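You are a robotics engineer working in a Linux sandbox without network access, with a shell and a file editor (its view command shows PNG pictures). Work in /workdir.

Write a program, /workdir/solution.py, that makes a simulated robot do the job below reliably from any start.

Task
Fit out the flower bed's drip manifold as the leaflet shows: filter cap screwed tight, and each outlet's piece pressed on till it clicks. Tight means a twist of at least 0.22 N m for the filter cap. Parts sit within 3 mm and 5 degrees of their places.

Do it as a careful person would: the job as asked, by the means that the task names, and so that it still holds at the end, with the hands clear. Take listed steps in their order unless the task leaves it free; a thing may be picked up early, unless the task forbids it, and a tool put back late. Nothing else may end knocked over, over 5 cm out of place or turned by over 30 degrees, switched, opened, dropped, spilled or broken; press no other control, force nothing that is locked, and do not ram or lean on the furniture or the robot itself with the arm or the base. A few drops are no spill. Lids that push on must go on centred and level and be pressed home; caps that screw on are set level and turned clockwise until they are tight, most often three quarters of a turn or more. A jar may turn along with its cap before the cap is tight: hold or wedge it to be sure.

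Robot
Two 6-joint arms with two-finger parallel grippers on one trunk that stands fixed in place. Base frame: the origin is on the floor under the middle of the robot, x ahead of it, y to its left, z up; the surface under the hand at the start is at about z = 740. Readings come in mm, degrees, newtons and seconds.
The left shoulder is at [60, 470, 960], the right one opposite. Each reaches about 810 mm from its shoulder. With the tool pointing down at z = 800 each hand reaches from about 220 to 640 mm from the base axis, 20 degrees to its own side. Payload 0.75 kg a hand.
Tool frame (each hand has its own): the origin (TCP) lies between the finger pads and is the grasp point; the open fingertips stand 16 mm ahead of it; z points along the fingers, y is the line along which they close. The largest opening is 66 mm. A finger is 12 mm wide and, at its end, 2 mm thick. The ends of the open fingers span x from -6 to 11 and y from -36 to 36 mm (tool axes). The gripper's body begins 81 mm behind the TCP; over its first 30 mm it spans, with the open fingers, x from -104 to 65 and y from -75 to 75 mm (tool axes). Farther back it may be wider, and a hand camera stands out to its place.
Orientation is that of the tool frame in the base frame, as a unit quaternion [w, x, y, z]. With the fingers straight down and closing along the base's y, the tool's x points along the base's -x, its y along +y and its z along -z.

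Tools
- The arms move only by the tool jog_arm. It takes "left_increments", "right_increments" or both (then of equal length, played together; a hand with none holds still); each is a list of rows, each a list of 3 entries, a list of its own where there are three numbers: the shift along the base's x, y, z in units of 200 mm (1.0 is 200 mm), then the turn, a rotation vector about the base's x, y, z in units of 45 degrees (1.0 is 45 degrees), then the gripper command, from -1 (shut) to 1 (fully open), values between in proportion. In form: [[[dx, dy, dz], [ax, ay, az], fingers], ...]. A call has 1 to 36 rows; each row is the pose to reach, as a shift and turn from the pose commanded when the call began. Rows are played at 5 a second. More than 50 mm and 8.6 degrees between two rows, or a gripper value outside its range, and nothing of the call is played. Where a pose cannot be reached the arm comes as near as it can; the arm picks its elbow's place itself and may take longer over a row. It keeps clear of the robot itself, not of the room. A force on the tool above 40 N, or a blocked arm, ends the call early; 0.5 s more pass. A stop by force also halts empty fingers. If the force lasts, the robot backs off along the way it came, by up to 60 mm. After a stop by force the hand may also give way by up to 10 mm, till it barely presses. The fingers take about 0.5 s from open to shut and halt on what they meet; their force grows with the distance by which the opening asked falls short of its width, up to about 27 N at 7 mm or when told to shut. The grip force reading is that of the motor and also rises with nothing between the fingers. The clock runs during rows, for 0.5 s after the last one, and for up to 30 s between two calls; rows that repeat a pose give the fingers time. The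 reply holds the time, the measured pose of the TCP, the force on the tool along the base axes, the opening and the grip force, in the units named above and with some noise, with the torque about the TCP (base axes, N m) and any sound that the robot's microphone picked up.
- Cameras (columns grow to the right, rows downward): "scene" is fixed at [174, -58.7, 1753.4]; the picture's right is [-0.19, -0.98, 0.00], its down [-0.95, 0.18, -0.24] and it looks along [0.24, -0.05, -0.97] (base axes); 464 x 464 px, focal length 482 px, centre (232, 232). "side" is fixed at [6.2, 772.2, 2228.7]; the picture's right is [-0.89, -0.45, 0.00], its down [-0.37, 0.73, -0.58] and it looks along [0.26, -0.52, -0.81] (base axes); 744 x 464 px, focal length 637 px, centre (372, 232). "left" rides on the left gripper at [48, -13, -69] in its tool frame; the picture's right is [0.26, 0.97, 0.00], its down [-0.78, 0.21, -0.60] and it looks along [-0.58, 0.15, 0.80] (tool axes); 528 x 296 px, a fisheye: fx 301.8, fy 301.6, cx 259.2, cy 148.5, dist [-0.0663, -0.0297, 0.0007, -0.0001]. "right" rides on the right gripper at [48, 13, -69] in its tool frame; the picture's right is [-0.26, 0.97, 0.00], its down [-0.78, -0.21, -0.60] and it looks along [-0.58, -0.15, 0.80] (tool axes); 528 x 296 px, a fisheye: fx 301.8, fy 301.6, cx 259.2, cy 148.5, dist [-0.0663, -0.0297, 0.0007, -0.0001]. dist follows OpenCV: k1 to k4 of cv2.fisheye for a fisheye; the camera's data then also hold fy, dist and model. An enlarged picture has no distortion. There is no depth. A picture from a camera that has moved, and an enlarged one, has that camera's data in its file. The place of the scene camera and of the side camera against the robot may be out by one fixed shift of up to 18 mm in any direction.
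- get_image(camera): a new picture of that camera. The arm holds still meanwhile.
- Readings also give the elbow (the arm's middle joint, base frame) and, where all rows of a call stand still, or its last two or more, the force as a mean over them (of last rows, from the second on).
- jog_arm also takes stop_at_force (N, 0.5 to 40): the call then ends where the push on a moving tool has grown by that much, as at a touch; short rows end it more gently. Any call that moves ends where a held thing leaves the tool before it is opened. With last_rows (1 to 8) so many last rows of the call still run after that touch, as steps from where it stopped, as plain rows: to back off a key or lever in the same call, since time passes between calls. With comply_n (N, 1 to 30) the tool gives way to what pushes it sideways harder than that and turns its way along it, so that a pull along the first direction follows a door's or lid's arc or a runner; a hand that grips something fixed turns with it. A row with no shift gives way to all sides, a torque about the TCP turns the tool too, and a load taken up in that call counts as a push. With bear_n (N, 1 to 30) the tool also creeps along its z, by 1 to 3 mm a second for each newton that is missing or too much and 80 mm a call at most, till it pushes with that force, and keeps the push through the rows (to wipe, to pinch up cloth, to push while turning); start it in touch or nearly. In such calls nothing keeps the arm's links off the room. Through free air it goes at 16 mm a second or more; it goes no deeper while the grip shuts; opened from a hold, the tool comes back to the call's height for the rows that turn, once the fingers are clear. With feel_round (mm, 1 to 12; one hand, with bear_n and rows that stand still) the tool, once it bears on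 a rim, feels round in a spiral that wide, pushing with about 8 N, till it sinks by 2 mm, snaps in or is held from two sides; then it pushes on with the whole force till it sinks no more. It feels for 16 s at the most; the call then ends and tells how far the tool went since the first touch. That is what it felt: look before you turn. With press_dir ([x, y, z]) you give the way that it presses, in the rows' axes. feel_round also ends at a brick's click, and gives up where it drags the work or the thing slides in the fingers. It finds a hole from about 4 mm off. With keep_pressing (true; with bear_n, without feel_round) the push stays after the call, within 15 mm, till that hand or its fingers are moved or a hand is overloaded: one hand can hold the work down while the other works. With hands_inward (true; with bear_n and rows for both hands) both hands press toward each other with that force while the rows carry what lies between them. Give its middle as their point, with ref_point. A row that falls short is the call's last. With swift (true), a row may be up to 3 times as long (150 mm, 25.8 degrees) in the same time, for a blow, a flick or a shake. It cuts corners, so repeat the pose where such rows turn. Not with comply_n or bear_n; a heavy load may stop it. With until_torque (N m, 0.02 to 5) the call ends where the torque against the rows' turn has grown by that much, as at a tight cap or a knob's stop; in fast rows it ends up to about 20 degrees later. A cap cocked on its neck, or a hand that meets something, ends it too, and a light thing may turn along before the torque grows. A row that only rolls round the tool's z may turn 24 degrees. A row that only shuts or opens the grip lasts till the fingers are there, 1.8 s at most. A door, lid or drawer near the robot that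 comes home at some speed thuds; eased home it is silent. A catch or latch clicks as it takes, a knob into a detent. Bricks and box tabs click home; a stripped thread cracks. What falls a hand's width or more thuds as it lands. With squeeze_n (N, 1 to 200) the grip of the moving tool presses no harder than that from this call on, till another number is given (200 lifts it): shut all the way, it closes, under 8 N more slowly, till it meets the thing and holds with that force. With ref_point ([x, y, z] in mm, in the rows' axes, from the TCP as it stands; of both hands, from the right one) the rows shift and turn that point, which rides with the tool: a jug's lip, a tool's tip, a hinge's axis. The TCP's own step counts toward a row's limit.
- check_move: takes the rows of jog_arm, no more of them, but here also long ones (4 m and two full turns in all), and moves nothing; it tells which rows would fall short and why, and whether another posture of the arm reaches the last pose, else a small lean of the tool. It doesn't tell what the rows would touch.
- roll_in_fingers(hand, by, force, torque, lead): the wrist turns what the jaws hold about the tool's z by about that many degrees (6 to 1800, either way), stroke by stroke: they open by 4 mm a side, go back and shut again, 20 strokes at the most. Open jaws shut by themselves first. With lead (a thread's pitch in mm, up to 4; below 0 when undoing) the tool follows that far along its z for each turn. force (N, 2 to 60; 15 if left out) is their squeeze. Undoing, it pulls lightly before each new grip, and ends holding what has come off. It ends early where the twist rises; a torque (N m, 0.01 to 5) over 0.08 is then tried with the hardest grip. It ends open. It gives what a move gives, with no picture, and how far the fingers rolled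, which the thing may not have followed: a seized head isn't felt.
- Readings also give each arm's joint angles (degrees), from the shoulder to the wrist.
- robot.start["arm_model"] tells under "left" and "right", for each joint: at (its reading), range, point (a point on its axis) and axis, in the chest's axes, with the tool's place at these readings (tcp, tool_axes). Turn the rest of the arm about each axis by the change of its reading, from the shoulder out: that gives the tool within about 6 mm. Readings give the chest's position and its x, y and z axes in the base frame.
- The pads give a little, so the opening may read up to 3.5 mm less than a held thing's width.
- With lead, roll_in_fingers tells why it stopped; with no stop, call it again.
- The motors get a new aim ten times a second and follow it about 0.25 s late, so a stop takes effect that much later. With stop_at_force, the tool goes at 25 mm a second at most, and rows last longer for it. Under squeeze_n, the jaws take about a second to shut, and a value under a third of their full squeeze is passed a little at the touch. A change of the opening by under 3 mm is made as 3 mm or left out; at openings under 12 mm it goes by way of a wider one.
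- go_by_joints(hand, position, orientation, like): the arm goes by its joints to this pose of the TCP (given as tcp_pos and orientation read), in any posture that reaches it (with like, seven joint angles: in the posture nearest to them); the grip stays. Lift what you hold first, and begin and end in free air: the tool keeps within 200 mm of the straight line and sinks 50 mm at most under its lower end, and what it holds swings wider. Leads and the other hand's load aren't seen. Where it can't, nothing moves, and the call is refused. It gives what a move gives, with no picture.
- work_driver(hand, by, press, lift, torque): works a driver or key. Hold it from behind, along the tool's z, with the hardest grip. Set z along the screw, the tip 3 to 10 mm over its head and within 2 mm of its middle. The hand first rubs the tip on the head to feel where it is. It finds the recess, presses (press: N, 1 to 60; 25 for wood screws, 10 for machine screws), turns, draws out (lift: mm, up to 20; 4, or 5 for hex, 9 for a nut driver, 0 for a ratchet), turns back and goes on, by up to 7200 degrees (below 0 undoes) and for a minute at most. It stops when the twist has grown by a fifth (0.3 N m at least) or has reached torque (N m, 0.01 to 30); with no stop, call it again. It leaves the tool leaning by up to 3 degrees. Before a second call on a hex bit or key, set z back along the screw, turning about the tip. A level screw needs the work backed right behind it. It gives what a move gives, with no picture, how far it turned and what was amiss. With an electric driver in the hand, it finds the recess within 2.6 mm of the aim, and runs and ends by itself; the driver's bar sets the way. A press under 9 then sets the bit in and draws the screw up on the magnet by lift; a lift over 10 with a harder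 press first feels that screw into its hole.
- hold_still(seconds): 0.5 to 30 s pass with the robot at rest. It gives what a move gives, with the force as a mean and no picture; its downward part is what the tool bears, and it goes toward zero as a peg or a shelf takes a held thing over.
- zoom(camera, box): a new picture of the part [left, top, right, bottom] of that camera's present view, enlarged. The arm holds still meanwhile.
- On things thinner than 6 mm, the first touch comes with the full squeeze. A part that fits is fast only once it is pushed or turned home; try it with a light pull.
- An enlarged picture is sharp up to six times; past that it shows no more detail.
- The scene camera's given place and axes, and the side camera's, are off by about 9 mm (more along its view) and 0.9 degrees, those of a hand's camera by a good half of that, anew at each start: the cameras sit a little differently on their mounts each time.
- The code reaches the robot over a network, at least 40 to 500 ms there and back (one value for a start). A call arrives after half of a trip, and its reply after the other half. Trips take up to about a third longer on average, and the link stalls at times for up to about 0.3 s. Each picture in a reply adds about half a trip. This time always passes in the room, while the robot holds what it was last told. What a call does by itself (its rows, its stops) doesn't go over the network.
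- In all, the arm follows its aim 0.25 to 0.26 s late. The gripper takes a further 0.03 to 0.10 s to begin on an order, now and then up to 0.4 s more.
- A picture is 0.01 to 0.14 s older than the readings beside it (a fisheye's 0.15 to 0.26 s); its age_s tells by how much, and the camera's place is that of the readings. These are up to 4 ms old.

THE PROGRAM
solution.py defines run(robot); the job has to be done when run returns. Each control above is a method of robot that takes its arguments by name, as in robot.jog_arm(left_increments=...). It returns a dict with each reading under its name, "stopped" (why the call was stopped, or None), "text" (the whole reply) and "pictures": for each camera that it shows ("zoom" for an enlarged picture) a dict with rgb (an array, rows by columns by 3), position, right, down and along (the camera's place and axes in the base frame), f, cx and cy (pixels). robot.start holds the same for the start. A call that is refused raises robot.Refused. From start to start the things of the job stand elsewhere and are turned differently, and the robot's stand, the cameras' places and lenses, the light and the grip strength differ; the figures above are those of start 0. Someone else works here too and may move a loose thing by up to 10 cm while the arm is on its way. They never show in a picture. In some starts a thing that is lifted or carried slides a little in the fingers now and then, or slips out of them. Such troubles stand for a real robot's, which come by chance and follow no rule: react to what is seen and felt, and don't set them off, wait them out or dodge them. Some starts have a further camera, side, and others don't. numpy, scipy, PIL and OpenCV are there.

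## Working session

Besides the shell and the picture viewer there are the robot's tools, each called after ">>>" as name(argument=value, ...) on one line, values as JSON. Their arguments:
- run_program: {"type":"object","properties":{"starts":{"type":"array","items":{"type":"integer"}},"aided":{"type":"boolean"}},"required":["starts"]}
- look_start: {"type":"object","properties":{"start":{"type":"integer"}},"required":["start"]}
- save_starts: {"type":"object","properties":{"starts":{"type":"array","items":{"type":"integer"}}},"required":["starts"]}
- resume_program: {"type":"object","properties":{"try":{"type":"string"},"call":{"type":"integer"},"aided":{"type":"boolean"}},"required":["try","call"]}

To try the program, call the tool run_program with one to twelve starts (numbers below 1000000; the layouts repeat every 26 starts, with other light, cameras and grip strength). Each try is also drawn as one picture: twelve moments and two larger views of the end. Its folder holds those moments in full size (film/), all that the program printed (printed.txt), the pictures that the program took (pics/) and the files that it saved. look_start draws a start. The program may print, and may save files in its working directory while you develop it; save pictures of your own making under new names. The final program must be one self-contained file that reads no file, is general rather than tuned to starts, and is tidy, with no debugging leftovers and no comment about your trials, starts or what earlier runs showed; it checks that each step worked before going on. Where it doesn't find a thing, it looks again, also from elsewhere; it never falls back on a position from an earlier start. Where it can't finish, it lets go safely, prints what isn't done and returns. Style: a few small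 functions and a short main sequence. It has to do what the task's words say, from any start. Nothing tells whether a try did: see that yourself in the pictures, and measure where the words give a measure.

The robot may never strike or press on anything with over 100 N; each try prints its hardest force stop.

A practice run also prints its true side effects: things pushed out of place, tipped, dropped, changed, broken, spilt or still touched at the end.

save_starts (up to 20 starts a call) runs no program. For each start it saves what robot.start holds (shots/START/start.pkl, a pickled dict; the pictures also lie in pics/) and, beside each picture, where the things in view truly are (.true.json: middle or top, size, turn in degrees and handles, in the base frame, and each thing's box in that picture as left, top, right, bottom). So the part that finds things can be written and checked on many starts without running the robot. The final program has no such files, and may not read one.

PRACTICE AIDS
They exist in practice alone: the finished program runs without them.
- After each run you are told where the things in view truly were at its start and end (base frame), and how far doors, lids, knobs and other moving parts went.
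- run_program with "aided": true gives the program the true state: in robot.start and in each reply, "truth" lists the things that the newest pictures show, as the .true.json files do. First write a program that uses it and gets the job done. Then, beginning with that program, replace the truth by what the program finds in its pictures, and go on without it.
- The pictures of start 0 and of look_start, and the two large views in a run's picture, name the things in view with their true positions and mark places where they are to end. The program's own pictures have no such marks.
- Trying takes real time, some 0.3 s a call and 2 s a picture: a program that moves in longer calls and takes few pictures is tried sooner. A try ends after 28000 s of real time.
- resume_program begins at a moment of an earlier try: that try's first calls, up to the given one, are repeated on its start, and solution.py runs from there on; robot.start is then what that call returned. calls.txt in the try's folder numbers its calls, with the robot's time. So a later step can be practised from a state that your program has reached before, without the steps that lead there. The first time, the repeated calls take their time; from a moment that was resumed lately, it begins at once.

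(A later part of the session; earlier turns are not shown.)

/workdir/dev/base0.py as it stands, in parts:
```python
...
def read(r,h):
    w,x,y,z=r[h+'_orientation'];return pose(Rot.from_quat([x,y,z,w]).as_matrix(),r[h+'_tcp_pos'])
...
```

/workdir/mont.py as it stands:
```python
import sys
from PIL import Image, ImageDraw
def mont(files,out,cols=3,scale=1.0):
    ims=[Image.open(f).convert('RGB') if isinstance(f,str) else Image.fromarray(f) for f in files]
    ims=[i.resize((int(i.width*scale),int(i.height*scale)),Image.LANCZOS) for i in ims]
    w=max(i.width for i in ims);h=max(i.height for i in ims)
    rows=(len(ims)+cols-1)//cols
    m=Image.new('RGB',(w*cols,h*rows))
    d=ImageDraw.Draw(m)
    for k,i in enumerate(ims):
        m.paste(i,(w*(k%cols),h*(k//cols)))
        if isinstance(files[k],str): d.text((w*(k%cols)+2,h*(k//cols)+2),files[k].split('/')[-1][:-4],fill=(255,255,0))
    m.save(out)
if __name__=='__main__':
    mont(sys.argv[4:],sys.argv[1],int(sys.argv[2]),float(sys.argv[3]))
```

```bash
cd /workdir && grep -v -E "   mv|recognise|sighting" runs/011_start1/log.txt | cut -c1-250 | sed -n '8,150p'
```

```text
#40 115s calibrated [516.92  42.03 740.  ] -62.34 [([ 0.75,  0.07,  0.11, -1.82,  0.02, -2.02]), ([ 0.22, -0.2 ,  0.  ,  0.05, -0.19,  1.6 ])] [([-1.35, -0.44, -0.69]), ([-1.12,  0.38,  0.03])] [0.76 0.71 0.8  1.91 0.72 0.62]
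#41 115s camera scene 0.73
#42 115s camera side 0.78
#54 115s PLAN filter screen left 0.66 False
#56 136s pick filter screen 0.59 [ 0.02  0.19 -0.31  0.    0.    0.  ]
#65 149s hold filter screen 0.64 100.56 [-0.82 -0.1  -0.41 -0.45 -0.88 -0.03] width 20.40
#68 155s seat 0.59 183.84 [ 0.11 -0.05  1.   -0.16  0.35  0.04]
#69 155s hold filter screen 0.85 131.78 [ 0.85  0.02 -0.04 -0.   -0.1  -0.  ] width 20.50
#72 160s lined off [ 0.1   0.22 43.11] F None M [-0.28, -0.15, 0.0] w 20.50
#75 163s down 34 off [ 0.44 -0.07 35.81] F None M [0.29, 0.18, -0.01] w 20.50
#76 165s down 20 off [-0.37 -0.08 18.89] F None M [0.26, 0.2, -0.03] w 20.50
#77 167s down 10 off [ 0.69 -0.28 10.63] F None M [0.09, 0.3, 0.04] w 20.50
#78 169s down 4 off [0.16 0.09 3.93] F None M [0.24, 0.15, -0.04] w 20.50
#79 170s down 0 off [-0.08  0.09  0.53] F None M [0.24, 0.19, 0.02] w 20.50
#80 172s press 3 off [-0.77  0.76 -2.79] F [-1.29, 1.1, 5.2] M [-0.06, 0.07, 0.0] w 20.50
#86 178s TRUTH [([468.0, 138.0, 811.0], 0, -76.0)] [([519.0, 42.0, 781.0], 0, -62.0)]
#86 178s PLAN sealing ring left 0.33 False
#88 184s pick sealing ring 0.88 [-0.    0.44  0.73  0.    0.    0.  ]
#94 193s hold sealing ring 0.07 12.75 [ 2.53  0.15  0.7  -0.16  0.53 -0.03] width 20.30
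#97 199s PLAN filter cap left 0.86 False
#99 206s pick filter cap 0.65 [-1.04  0.31 -0.63  0.    0.    0.  ]
#105 215s hold filter cap 0.70 117.48 [-0.09  0.03 -0.95  0.18 -0.61  0.05] width 45.20
#108 225s seat 0.46 159.84 [ 0.21  0.01  0.71 -0.22  0.45  0.05]
#109 225s hold filter cap 0.54 90.75 [-0.    0.07  0.02 -0.04  0.08  0.  ] width 45.20
#110 227s lined off [-0.31  0.49 38.89] F None M [-0.12, -0.16, -0.01] w 45.20
#113 231s down 18 off [ 0.41 -0.71 19.58] F None M [0.27, 0.16, -0.01] w 45.20
#114 233s down 10 off [ 0.04 -0.13  9.88] F None M [0.24, 0.16, -0.06] w 45.10
#115 234s down 4 off [ 0.26 -0.18  8.17] F None M [0.32, 0.43, -0.1] w 44.80
#116 236s press 3 off [ 0.24 -0.14  8.18] F [-4.53, 3.98, 10.86] M [-0.07, -0.36, -0.02] w 44.80
#117 238s press 6 off [0.09 0.02 8.18] F [-3.8, 3.44, 12.45] M [-0.3, -0.28, 0.02] w 44.80
#119 301s TEXT left ['fingers rolled: 273.0', 'strokes: 5']
#119 301s rolled off [ 0.15 -2.54 -8.02] F [-5.53, 5.63, 2.54] M [-0.09, 0.02, 0.01] w 65.90
#120 328s TEXT left ['stopped: the force on the tool changed by as much as was asked; the commanded pose is now the measured one', 'fingers rolled: 0.0', 'strokes: 0']
#120 328s rolled off [-1.33 -1.13 14.01] F None M [-0.13, -0.3, 0.02] w 65.90
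#126 335s TRUTH [([468.0, 138.0, 837.0], 0, 7.0)] [([519.0, 42.0, 781.0], 0, -62.0)]
#126 335s PLAN red dripper right 0.39 False
#130 353s pick red dripper 0.98 [ 4.39  3.86  0.87  0.    0.   -0.01]
#135 361s hold red dripper 0.94 180.01 [-0.33 -0.17 -1.97  0.34  0.63 -0.07] width 20.50
#138 371s seat 0.66 249.20 [ 1.47 -0.34  0.7   0.06  0.18 -0.14]
#139 371s hold red dripper 0.86 167.28 [-0.06 -0.03  0.37  0.05 -0.24 -0.07] width 20.40
#147 382s lined off [ 0.81 -0.3  12.03] F None M [-0.04, -0.08, -0.32] w 20.40
#150 385s down 7 off [ 0.18  0.77 10.65] F None M [0.19, 0.17, 0.24] w 20.40
#151 386s down 5 off [ 0.2  -0.1   7.03] F None M [-0.04, -0.1, -0.2] w 20.40
#152 388s press 4 off [0.48 0.13 6.33] F [4.44, 7.26, 6.99] M [0.03, -0.17, -0.29] w 20.40
#153 390s press 8 off [-0.54 -1.42  1.13] F [5.19, 7.15, 10.29] M [0.06, -0.17, -0.31] w 20.40
#154 391s press 12 off [-0.28 -1.17  0.88] F [5.57, 9.32, 16.75] M [0.11, 0.01, -0.1] w 20.40
#155 393s press 16 off [-0.14 -1.23  0.79] F [9.59, 15.12, 19.82] M [0.2, -0.08, -0.3] w 20.40
#156 395s press 20 off [-1.04 -2.02 -1.34] F [13.74, 21.25, 21.36] M [0.19, -0.18, -0.33] w 20.40
#157 396s press 24 off [-1.48 -2.79 -2.97] F [9.98, 11.46, 26.9] M [0.19, -0.21, 0.02] w 20.40
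#158 398s press 28 off [-2.18 -3.12 -4.2 ] F [7.49, 9.48, 32.01] M [0.05, -0.5, -0.2] w 20.40
#164 404s TRUTH [([494.0, 85.0, 816.0], 0, -149.0), ([490.0, -233.0, 751.0], 90, 79.0), ([403.0, -241.0, 751.0], 90, -20.0)] [([518.0, 41.0, 781.0], 0, -62.0)]
#164 404s PLAN sprayer right 0.39 False
#166 413s pick sprayer 0.79 [1.99 0.52 1.73 0.   0.   0.14]
#173 424s hold sprayer 0.63 182.40 [-0.67  0.02 -0.46  0.01  1.    0.04] width 16.80
#176 433s seat 0.62 247.64 [ 1.02 -1.08  0.76  0.06  0.14 -0.01]
#177 433s hold sprayer 0.59 169.06 [ 0.06  0.02 -0.05 -0.01  0.1   0.01] width 16.80
#180 438s lined off [ 0.07 -0.27 11.93] F None M [-0.06, -0.05, -0.3] w 16.80
#183 440s down 7 off [-0.26 -0.36  7.21] F None M [0.09, 0.09, 0.04] w 16.80
#184 442s down 5 off [-0.43 -0.56  4.49] F None M [0.01, 0.08, -0.05] w 16.80
#185 443s press 4 off [-0.34 -0.7   1.02] F [3.03, 5.31, 7.54] M [-0.06, -0.38, -0.17] w 16.80
#186 445s TEXT right ['heard: snap']
#186 445s press 8 off [-0.29 -0.26  0.21] F [0.59, 0.89, 13.62] M [0.18, -0.26, 0.14] w 16.80
#187 447s press 12 off [-0.07 -0.11  0.03] F [3.77, 7.16, 17.78] M [0.1, -0.17, -0.43] w 16.80
#188 448s press 16 off [-0.05 -0.31 -0.07] F [8.81, 13.17, 20.85] M [0.18, -0.04, -0.1] w 16.80
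#189 450s press 20 off [-0.1  -0.67 -0.46] F [7.55, 11.56, 23.85] M [0.06, -0.62, -0.17] w 16.80
#190 452s press 24 off [-0.78 -1.1  -1.4 ] F [8.73, 9.8, 27.23] M [0.11, -0.53, 0.05] w 16.90
#191 453s TEXT right ['stopped in row 4 (right hand): the force on the tool passed its limit at 46 N (the readings are from after the stop); the commanded pose is now the measured one']
#194 458s PLAN green dripper right 0.50 False
#196 465s pick green dripper 0.95 [ 3.46  2.57  0.7   0.    0.   -0.09]
#206 479s hold green dripper 0.87 167.96 [ 0.45 -0.18 -1.11  0.09  0.62  0.24] width 20.50
#209 488s seat 0.58 266.30 [ 4.17  5.    0.93  0.24  0.2  -0.52]
#210 488s hold green dripper 0.86 166.35 [-0.02 -0.03  0.1   0.05 -0.07 -0.11] width 20.50
#212 492s lined off [ 0.12 -0.07 11.75] F None M [0.01, 0.02, -0.21] w 20.50
#215 495s down 7 off [ 0.33 -0.32  7.29] F None M [0.04, 0.02, -0.09] w 20.50
#216 496s down 5 off [ 0.52 -0.2   6.91] F None M [0.18, 0.17, 0.2] w 20.50
#217 498s press 4 off [ 1.03 -0.25  6.3 ] F [3.47, 4.44, 7.8] M [0.08, -0.23, -0.36] w 20.50
#218 499s press 8 off [-0.   -1.08  0.84] F [7.0, 9.31, 9.2] M [-0.11, -0.35, -0.27] w 20.60
#219 501s press 12 off [ 0.16 -1.1   0.89] F [9.57, 11.67, 16.31] M [0.17, 0.1, 0.06] w 20.60
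#220 503s press 16 off [ 0.26 -1.2   0.89] F [11.23, 15.2, 19.82] M [0.03, -0.15, -0.37] w 20.50
#221 504s press 20 off [ 0.16 -1.18  0.68] F [9.98, 11.17, 23.29] M [0.0, -0.46, -0.22] w 20.50
#222 506s press 24 off [ 0.1  -1.19 -0.23] F [10.89, 11.79, 26.26] M [-0.01, -0.57, -0.2] w 20.50
#223 508s press 28 off [-0.48 -1.51 -1.37] F [11.83, 11.31, 32.53] M [0.34, -0.08, -0.12] w 20.50
#229 514s TRUTH [([499.0, 92.0, 816.0], 0, -150.0), ([531.0, 28.0, 816.0], 0, -165.0), ([403.0, -241.0, 751.0], 90, -20.0)] [([522.0, 47.0, 781.0], 0, -63.0)]
#229 514s PLAN bubbler right 0.52 False
#231 522s pick bubbler 0.94 [ 2.17 -0.87  0.94 -0.   -0.   -0.51]
#236 529s TEXT right ["right hand out of reach, approached as far as the arm can: row 1 (row 1: the arm would meet the robot's body; short by 11.0 mm and 1.0 degrees)"]
#237 530s TEXT right ["right hand out of reach, approached as far as the arm can: row 3 (row 3: the arm would meet the robot's body; short by 6.0 mm and 0.0 degrees)"]
#238 532s TEXT right ["right hand out of reach, approached as far as the arm can: row 4 (row 4: the arm would meet the robot's body; short by 5.0 mm and 0.0 degrees)"]
#239 534s TEXT right ["right hand out of reach, approached as far as the arm can: row 4 (row 4: the arm would meet the robot's body; short by 4.0 mm and 0.0 degrees)"]
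#240 535s TEXT right ["right hand out of reach, approached as far as the arm can: row 4 (row 4: the arm would meet the robot's body; short by 6.0 mm and 0.0 degrees)"]
#241 537s TEXT right ["right hand out of reach, approached as far as the arm can: row 4 (row 4: the arm would meet the robot's body; short by 5.0 mm and 0.0 degrees)"]
#246 545s TEXT right ["right hand out of reach, approached as far as the arm can: row 1 (row 1: the arm would meet the robot's body; short by 10.0 mm and 1.0 degrees)"]
#247 548s PLAN red dripper right 0.55 False
#249 552s pick red dripper 0.96 [ 3.64 -0.09 -0.32  0.    0.   -0.24]
#266 575s hold red dripper 0.95 183.54 [ 0.37 -0.14 -0.79  0.28  0.43 -0.37] width 20.50
#270 586s seat 0.65 231.65 [ 3.71  4.8   1.43  0.23  0.17 -0.17]
#271 586s hold red dripper 0.90 173.73 [-0.02 -0.01  0.09  0.04 -0.23 -0.09] width 20.40
#279 598s lined off [-1.31  1.42 10.56] F None M [-0.05, -0.11, -0.28] w 20.40
#282 600s down 7 off [ 0.68 -0.18  9.12] F None M [0.14, 0.31, 0.19] w 20.40
#283 602s down 5 off [0.65 0.48 6.48] F None M [-0.05, -0.09, -0.34] w 20.40
#284 603s press 4 off [-0.87 -0.92  2.93] F [9.7, 9.69, 6.11] M [0.06, -0.28, -0.25] w 20.40
#285 605s press 8 off [-1.4  -1.54  1.03] F [11.27, 9.91, 11.79] M [0.23, -0.02, 0.01] w 20.40
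#286 607s press 12 off [-1.29 -1.52  0.76] F [9.29, 8.21, 18.29] M [0.26, 0.21, 0.17] w 20.40
#287 608s press 16 off [-1.24 -1.57  0.67] F [12.4, 10.55, 21.57] M [0.25, 0.08, 0.07] w 20.40
#288 610s press 20 off [-2.05 -1.96 -0.25] F [15.79, 13.95, 21.74] M [0.02, -0.51, -0.14] w 20.40
#289 612s press 24 off [-3.32 -2.51 -2.8 ] F [12.51, 10.49, 26.59] M [0.01, -0.5, -0.15] w 20.40
#290 613s press 28 off [-4.75 -3.43 -5.93] F [10.87, 7.7, 32.77] M [0.06, -0.65, 0.0] w 20.30
#296 620s TRUTH [([498.0, 91.0, 816.0], 0, -150.0), ([531.0, 27.0, 816.0], 0, -165.0), ([564.0, -37.0, 816.0], 0, -173.0)] [([521.0, 47.0, 781.0], 0, -63.0)]
#296 620s PLAN stopper right 0.07 True
#299 633s pick stopper 0.33 [4.17 4.21 0.44 0.   0.   0.  ]
#302 638s real 451.23 cpu 25.54
```

```bash
cd /workdir
grep -v -E "   mv|recognise|sighting" runs/011_start20/log.txt | cut -c1-170 | sed -n '/PLAN filter cap/,$p' | grep -v -E "down 7|press 24|press 28|pick "; ls runs/011_start1 | tr '\n' ' '; python3 mont.py v/a.png 6 0.45 runs/011_start1/d*.jpg
```

```text
#97 211s PLAN filter cap left 0.70 False
#108 228s hold filter cap 0.89 152.96 [-0.14  0.01 -0.62  0.37 -0.45  0.48] width 44.40
#111 236s seat 0.27 175.35 [-0.68  0.32  1.2   0.05 -0.09  0.08]
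#112 236s hold filter cap 0.59 101.65 [ 0.1  -0.05 -0.07  0.04 -0.04  0.01] width 44.40
#120 247s lined off [-0.82 -0.02 38.96] F None M [0.26, 0.27, 0.03] w 44.40
#123 251s down 18 off [-0.94  0.92 17.48] F None M [0.4, 0.28, 0.03] w 44.40
#124 252s down 10 off [-0.46  0.35  9.73] F None M [0.79, 0.3, -0.03] w 44.40
#125 254s down 4 off [-0.15 -0.23  9.58] F None M [0.83, 0.3, 0.02] w 44.40
#126 256s press 3 off [-0.15 -0.03  9.68] F [-2.78, 3.65, 14.23] M [0.09, -0.01, 0.01] w 44.40
#127 257s press 6 off [-0.17  0.08  9.67] F [-7.9, 13.17, 13.63] M [-0.55, -0.27, 0.01] w 44.40
#129 288s TEXT left ['stopped: the force on the tool changed by as much as was asked; the commanded pose is now the measured one', 'fingers rolled: 150.0', 'strokes: 2']
#129 288s rolled off [ 4.15 -4.96 15.18] F None M [-0.34, -0.25, -0.04] w 66.10
#135 294s TRUTH [([338.0, -36.0, 838.0], 0, 161.0)] [([434.0, -87.0, 781.0], 0, -28.0)]
#135 294s PLAN red dripper right 0.57 False
#144 321s hold red dripper 0.95 183.16 [ 0.49 -0.09 -0.77 -0.42  0.21 -0.37] width 20.60
#147 330s seat 0.59 219.54 [-1.35 -0.94  0.03 -0.24  0.16  0.33]
#148 330s hold red dripper 0.84 160.17 [-0.04 -0.01  0.1  -0.12  0.03  0.12] width 20.60
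#153 338s lined off [ 0.17  0.33 12.23] F None M [-0.23, -0.23, -0.28] w 20.60
#157 342s down 5 off [0.79 1.31 5.98] F None M [0.15, 0.18, 0.33] w 20.60
#158 343s press 4 off [-0.32  1.03  4.39] F [-0.11, 1.68, 7.3] M [0.23, 0.06, 0.1] w 20.60
#159 345s press 8 off [0.03 1.25 0.61] F [5.66, 5.01, 9.3] M [0.03, 0.01, 0.08] w 20.60
#160 347s press 12 off [0.11 1.38 0.39] F [2.91, 3.77, 16.82] M [-0.07, -0.21, -0.08] w 20.60
#161 348s press 16 off [0.16 1.37 0.07] F [7.62, 5.67, 20.06] M [0.18, 0.09, 0.25] w 20.60
#162 350s TEXT right ['heard: snap']
#162 350s press 20 off [ 0.36  1.49 -1.  ] F [3.85, 5.13, 25.56] M [-0.06, -0.12, 0.09] w 20.60
#170 360s TRUTH [([390.0, -64.0, 815.0], 0, -70.0), ([477.0, -330.0, 751.0], 90, -83.0), ([429.0, -347.0, 751.0], 90, 159.0)] [([434.0, -87.0, 781.0], 0, -28.0)]
#170 360s PLAN sprayer right 0.32 False
#183 384s hold sprayer 0.72 188.71 [-0.28  0.17 -0.6  -0.02  1.72  0.17] width 16.80
#186 394s seat 0.52 185.40 [-2.02 -0.7  -0.01 -0.02  0.15  0.38]
#187 394s hold sprayer 0.61 159.77 [-0.01  0.13  0.   -0.03  0.03  0.09] width 16.80
#190 400s lined off [-0.05  0.11 12.75] F None M [0.39, 0.05, 0.13] w 16.80
#194 404s down 5 off [-0.46 -0.52  3.23] F None M [0.12, 0.04, -0.09] w 16.80
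#195 405s press 4 off [-0.37 -0.84  0.72] F [-1.79, 1.5, 9.36] M [0.04, -0.09, 0.0] w 16.80
#196 407s TEXT right ['heard: snap']
#196 407s press 8 off [-0.1  -0.8  -0.53] F [1.73, 3.23, 14.76] M [0.35, -0.05, 0.08] w 16.80
#197 409s press 12 off [ 0.11 -0.61 -0.68] F [4.88, 4.07, 18.01] M [0.17, 0.05, 0.06] w 16.80
#198 410s press 16 off [ 0.25 -0.69 -0.86] F [7.26, 5.3, 20.97] M [0.31, 0.01, 0.14] w 16.80
#199 412s press 20 off [ 0.46 -0.8  -1.17] F [-3.82, 2.94, 26.74] M [0.85, -0.03, -0.21] w 16.80
#207 421s TRUTH [([421.0, -81.0, 824.0], 0, -102.0)] [([434.0, -87.0, 781.0], 0, -28.0)]
#207 421s PLAN green dripper right 0.59 False
#216 440s hold green dripper 0.85 164.40 [ 0.03 -0.12 -1.14 -0.44  0.16 -0.14] width 20.60
#220 453s seat 0.42 183.43 [-1.58 -0.27  0.05  0.01  0.09  0.31]
#221 453s hold green dripper 0.63 123.02 [-0.04  0.04 -0.01 -0.03 -0.19  0.04] width 20.60
#226 461s lined off [ 0.15 -0.17 12.11] F None M [-0.37, -0.11, -0.21] w 20.60
#230 465s down 5 off [0.42 0.76 5.82] F None M [-0.28, -0.07, -0.19] w 20.60
#231 467s press 4 off [0.21 0.87 5.34] F [1.88, 3.0, 8.44] M [0.26, 0.0, 0.12] w 20.60
#232 468s press 8 off [-0.38 -0.45  1.04] F [6.38, 5.48, 8.93] M [0.19, -0.04, 0.04] w 20.60
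#233 470s press 12 off [-0.32 -0.37  0.25] F [-1.04, 2.9, 16.54] M [0.1, -0.15, -0.11] w 20.60
#234 472s press 16 off [-0.02 -0.25 -0.04] F [4.71, 5.21, 21.57] M [-0.21, -0.24, -0.19] w 20.60
#235 473s press 20 off [ 0.03 -0.31 -0.08] F [10.9, 7.11, 23.8] M [0.36, -0.05, 0.23] w 20.60
#243 483s TRUTH [([389.0, -64.0, 815.0], 0, -70.0), ([453.0, -98.0, 816.0], 0, -83.0), ([429.0, -347.0, 751.0], 90, 159.0)] [([434.0, -87.0, 781.0], 0, -28.0)]
#243 483s PLAN bubbler right 0.72 False
#250 497s hold bubbler 0.84 152.58 [-0.55 -0.12 -0.17 -0.21  0.57  0.15] width 23.40
#253 506s seat 0.35 170.07 [-1.85 -0.22  0.08  0.08  0.17  0.29]
#254 506s hold bubbler 0.51 94.82 [-0.04 -0.04 -0.01  0.01 -0.7  -0.02] width 23.40
#260 515s lined off [-0.24  0.   11.96] F None M [0.31, 0.11, 0.17] w 23.40
#264 519s down 5 off [2.09 0.03 8.95] F None M [-0.23, -0.05, -0.07] w 23.40
#265 521s press 4 off [2.13 0.17 8.79] F [9.94, 4.09, 9.36] M [-0.04, -0.16, -0.01] w 23.40
#266 522s press 8 off [ 2.12 -0.07  8.6 ] F [12.45, 5.02, 13.29] M [0.34, -0.06, 0.09] w 23.40
#267 524s press 12 off [ 2.3  -0.06  8.4 ] F [1.12, 1.34, 18.27] M [0.5, -0.06, -0.21] w 23.40
#268 526s press 16 off [2.33 0.01 8.33] F [8.7, 3.27, 22.72] M [0.3, -0.03, 0.24] w 23.40
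#269 527s press 20 off [ 2.54 -0.37  7.8 ] F [8.82, 3.46, 25.83] M [0.57, 0.07, 0.11] w 23.40
#273 533s TEXT right ['stopped in row 1 (right hand): the held thing left the tool; the commanded pose is now the measured one']
#276 538s PLAN red dripper right 0.70 False
#284 554s hold red dripper 0.92 177.93 [ 0.24 -0.14 -0.78 -0.46 -0.01 -0.3 ] width 20.60
#287 564s seat 0.40 160.58 [-0.41  5.83 -0.03 -0.01  0.04  0.59]
#288 564s hold red dripper 0.76 146.98 [-0.01  0.01  0.05 -0.05  0.06  0.04] width 20.60
#293 572s lined off [-0.21  0.38 12.29] F None M [-0.29, -0.04, -0.2] w 20.60
#297 575s down 5 off [0.61 0.17 6.5 ] F None M [0.25, -0.11, -0.11] w 20.60
#298 577s press 4 off [0.61 0.06 6.2 ] F [6.27, 3.77, 8.38] M [0.43, -0.12, 0.17] w 20.60
#299 579s press 8 off [-0.26 -2.4   1.61] F [6.37, 6.41, 9.14] M [0.29, -0.21, -0.31] w 20.60
#300 580s press 12 off [ 0.11 -2.2   0.68] F [3.24, 4.61, 17.49] M [0.12, -0.16, -0.27] w 20.60
#301 582s press 16 off [ 0.13 -2.34  0.55] F [-0.9, 4.69, 22.78] M [0.08, -0.18, -0.54] w 20.60
#302 584s press 20 off [ 0.39 -2.23  0.18] F [3.61, 3.98, 27.74] M [-0.08, -0.09, -0.05] w 20.60
#310 593s TRUTH [([390.0, -61.0, 815.0], 0, -69.0), ([454.0, -94.0, 816.0], 0, -83.0), ([518.0, -127.0, 816.0], 0, -124.0)] [([434.0, -84.0, 781.0], 0, -27.0)]
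#310 593s PLAN stopper right 0.12 True
#321 622s hold stopper 0.26 28.51 [-0.43  0.08 -0.39 -0.12 -1.82  0.16] width 16.80
#324 628s real 473.11 cpu 30.08
calls.txt d0056_pick.jpg d0065_hold.jpg d0068_seat.jpg d0069_hold.jpg d0088_pick.jpg d0094_hold.jpg d0099_pick.jpg d0105_hold.jpg d0108_seat.jpg d0109_hold.jpg d0130_pick.jpg d0135_hold.jpg d0138_seat.jpg d0139_hold.jpg d0166_pick.jpg d0173_hold.jpg d0176_seat.jpg d0177_hold.jpg d0196_pick.jpg d0206_hold.jpg d0209_seat.jpg d0210_hold.jpg d0231_pick.jpg d0249_pick.jpg d0266_hold.jpg d0270_seat.jpg d0271_hold.jpg d0299_pick.jpg film film.png log.txt pics printed.txt rec.pkl solution.py 
```

View /workdir/v/a.png

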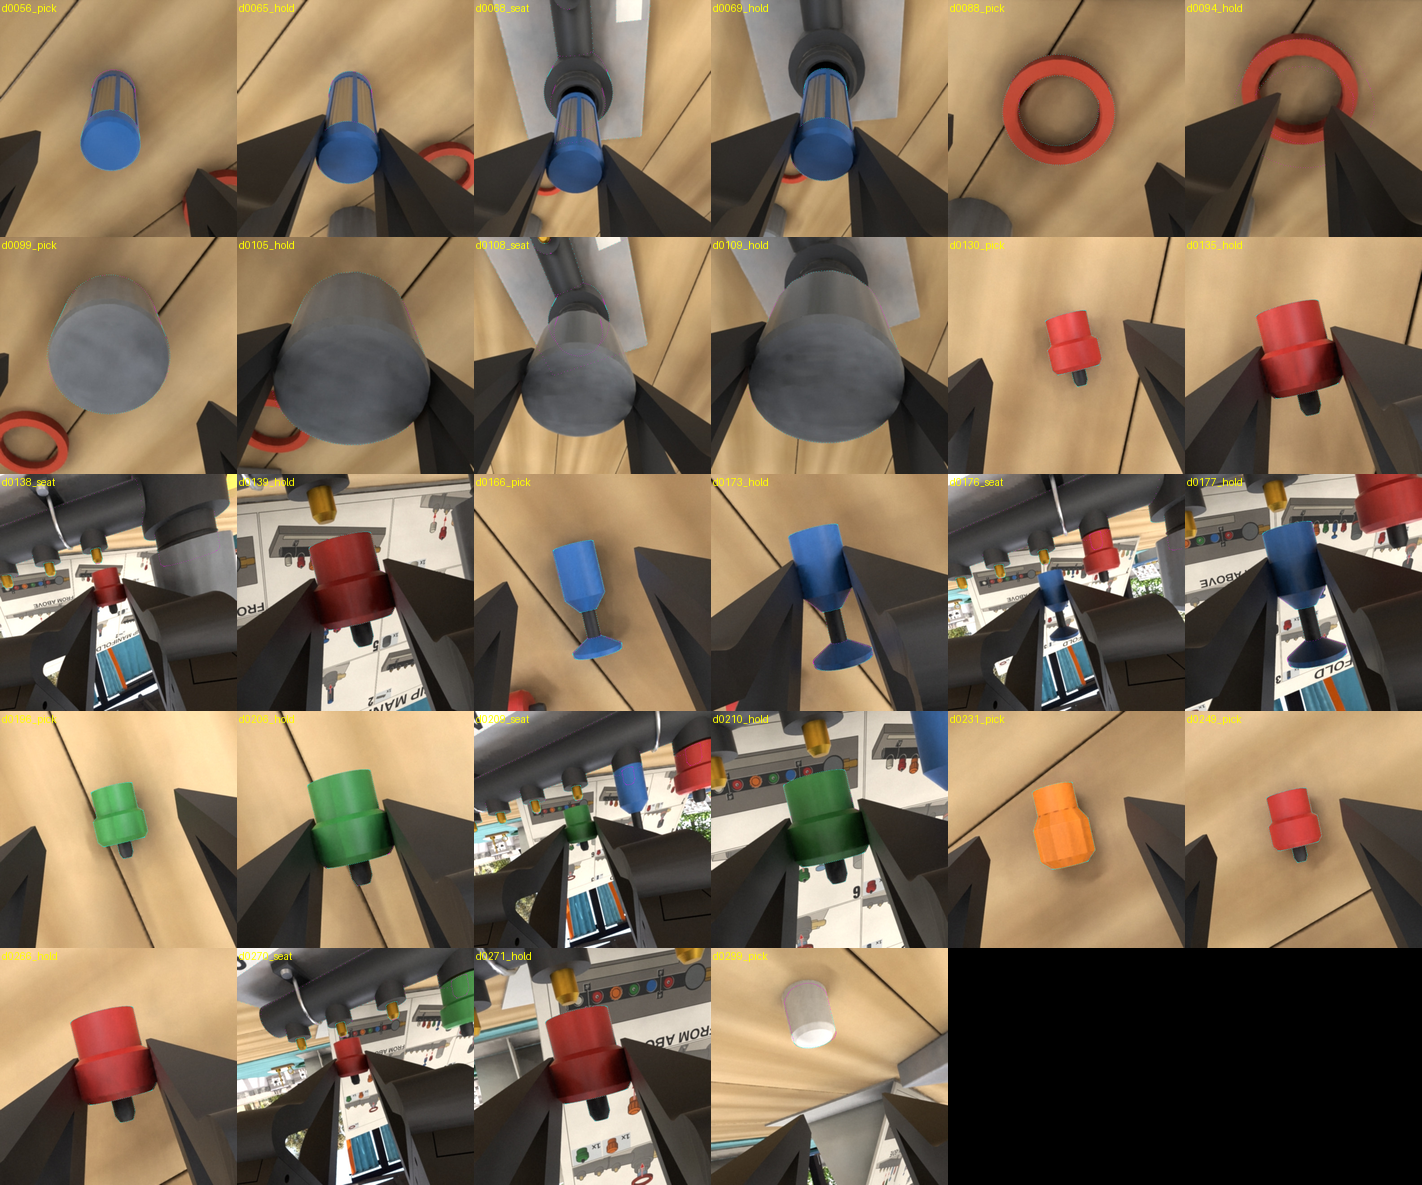

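```bash
cd /workdir && cat >> dev/off.py <<'E'
def picsof(d):
    """call number -> picture file"""
    calls=[int(l.split()[0]) for l in open(d+'/calls.txt') if l.split()[-1] in('zoom','get_image')]
    return dict(zip(calls,sorted([f for f in glob.glob(d+'/pics/*.png') if '/000_' not in f],key=lambda f:int(f.split('/')[-1].split('_')[0]))))
E
cat > dev/show.py <<'E'
exec(open('/workdir/dev/off.py').read())
fs=[]
for a in sys.argv[3:]:
    if '_start' in a: P=picsof('/workdir/runs/'+a)
    else: fs.append(P[int(a)])
mont(fs,'/workdir/v/a.png',int(sys.argv[1]),float(sys.argv[2]))
E
python3 dev/show.py 4 0.66 011_start1 159 163 224 228 011_start20 169 242 309 271
```

```text
Traceback (most recent call last):
  File "/workdir/dev/show.py", line 5, in <module>
    else: fs.append(P[int(a)])
                    ~^^^^^^^^
KeyError: 271
```

View /workdir/v/a.png

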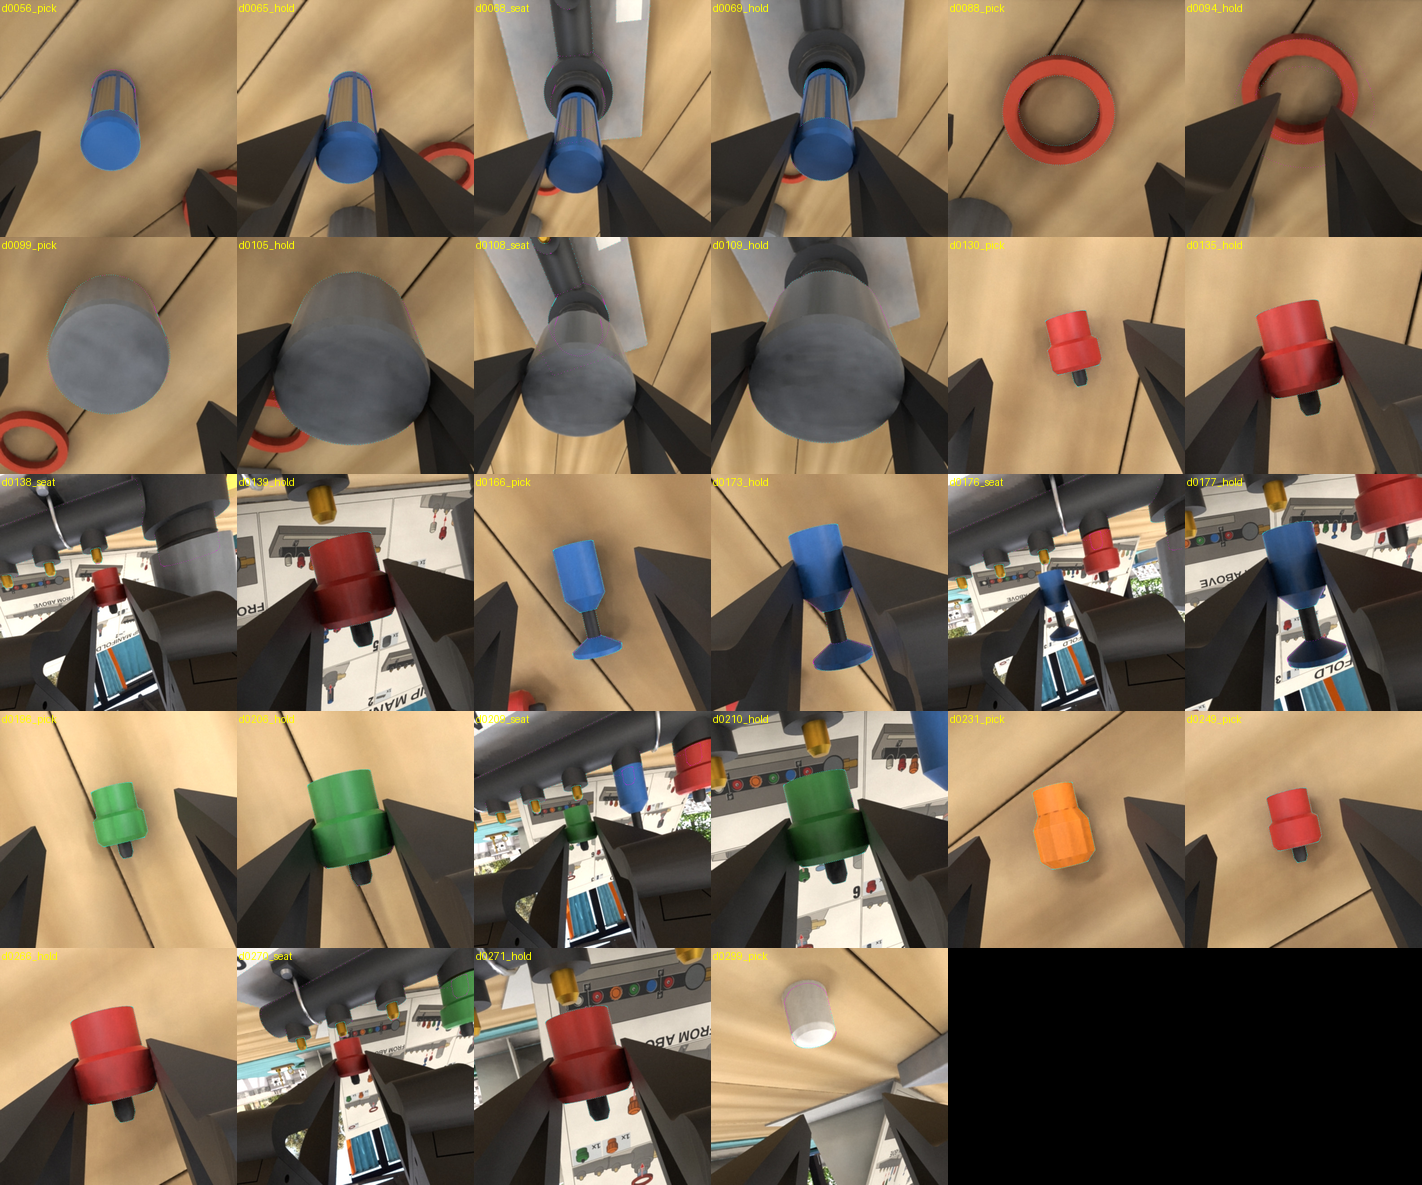

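```bash
cd /workdir && sed -i 's/fs.append(P\[int(a)\])/fs.append(P[min(P,key=lambda c:abs(c-int(a)-.1))])/' dev/show.py && python3 dev/show.py 4 0.6 011_start1 159 163 224 228 011_start20 169 242 309 272 && echo ok
```

```text
ok
```

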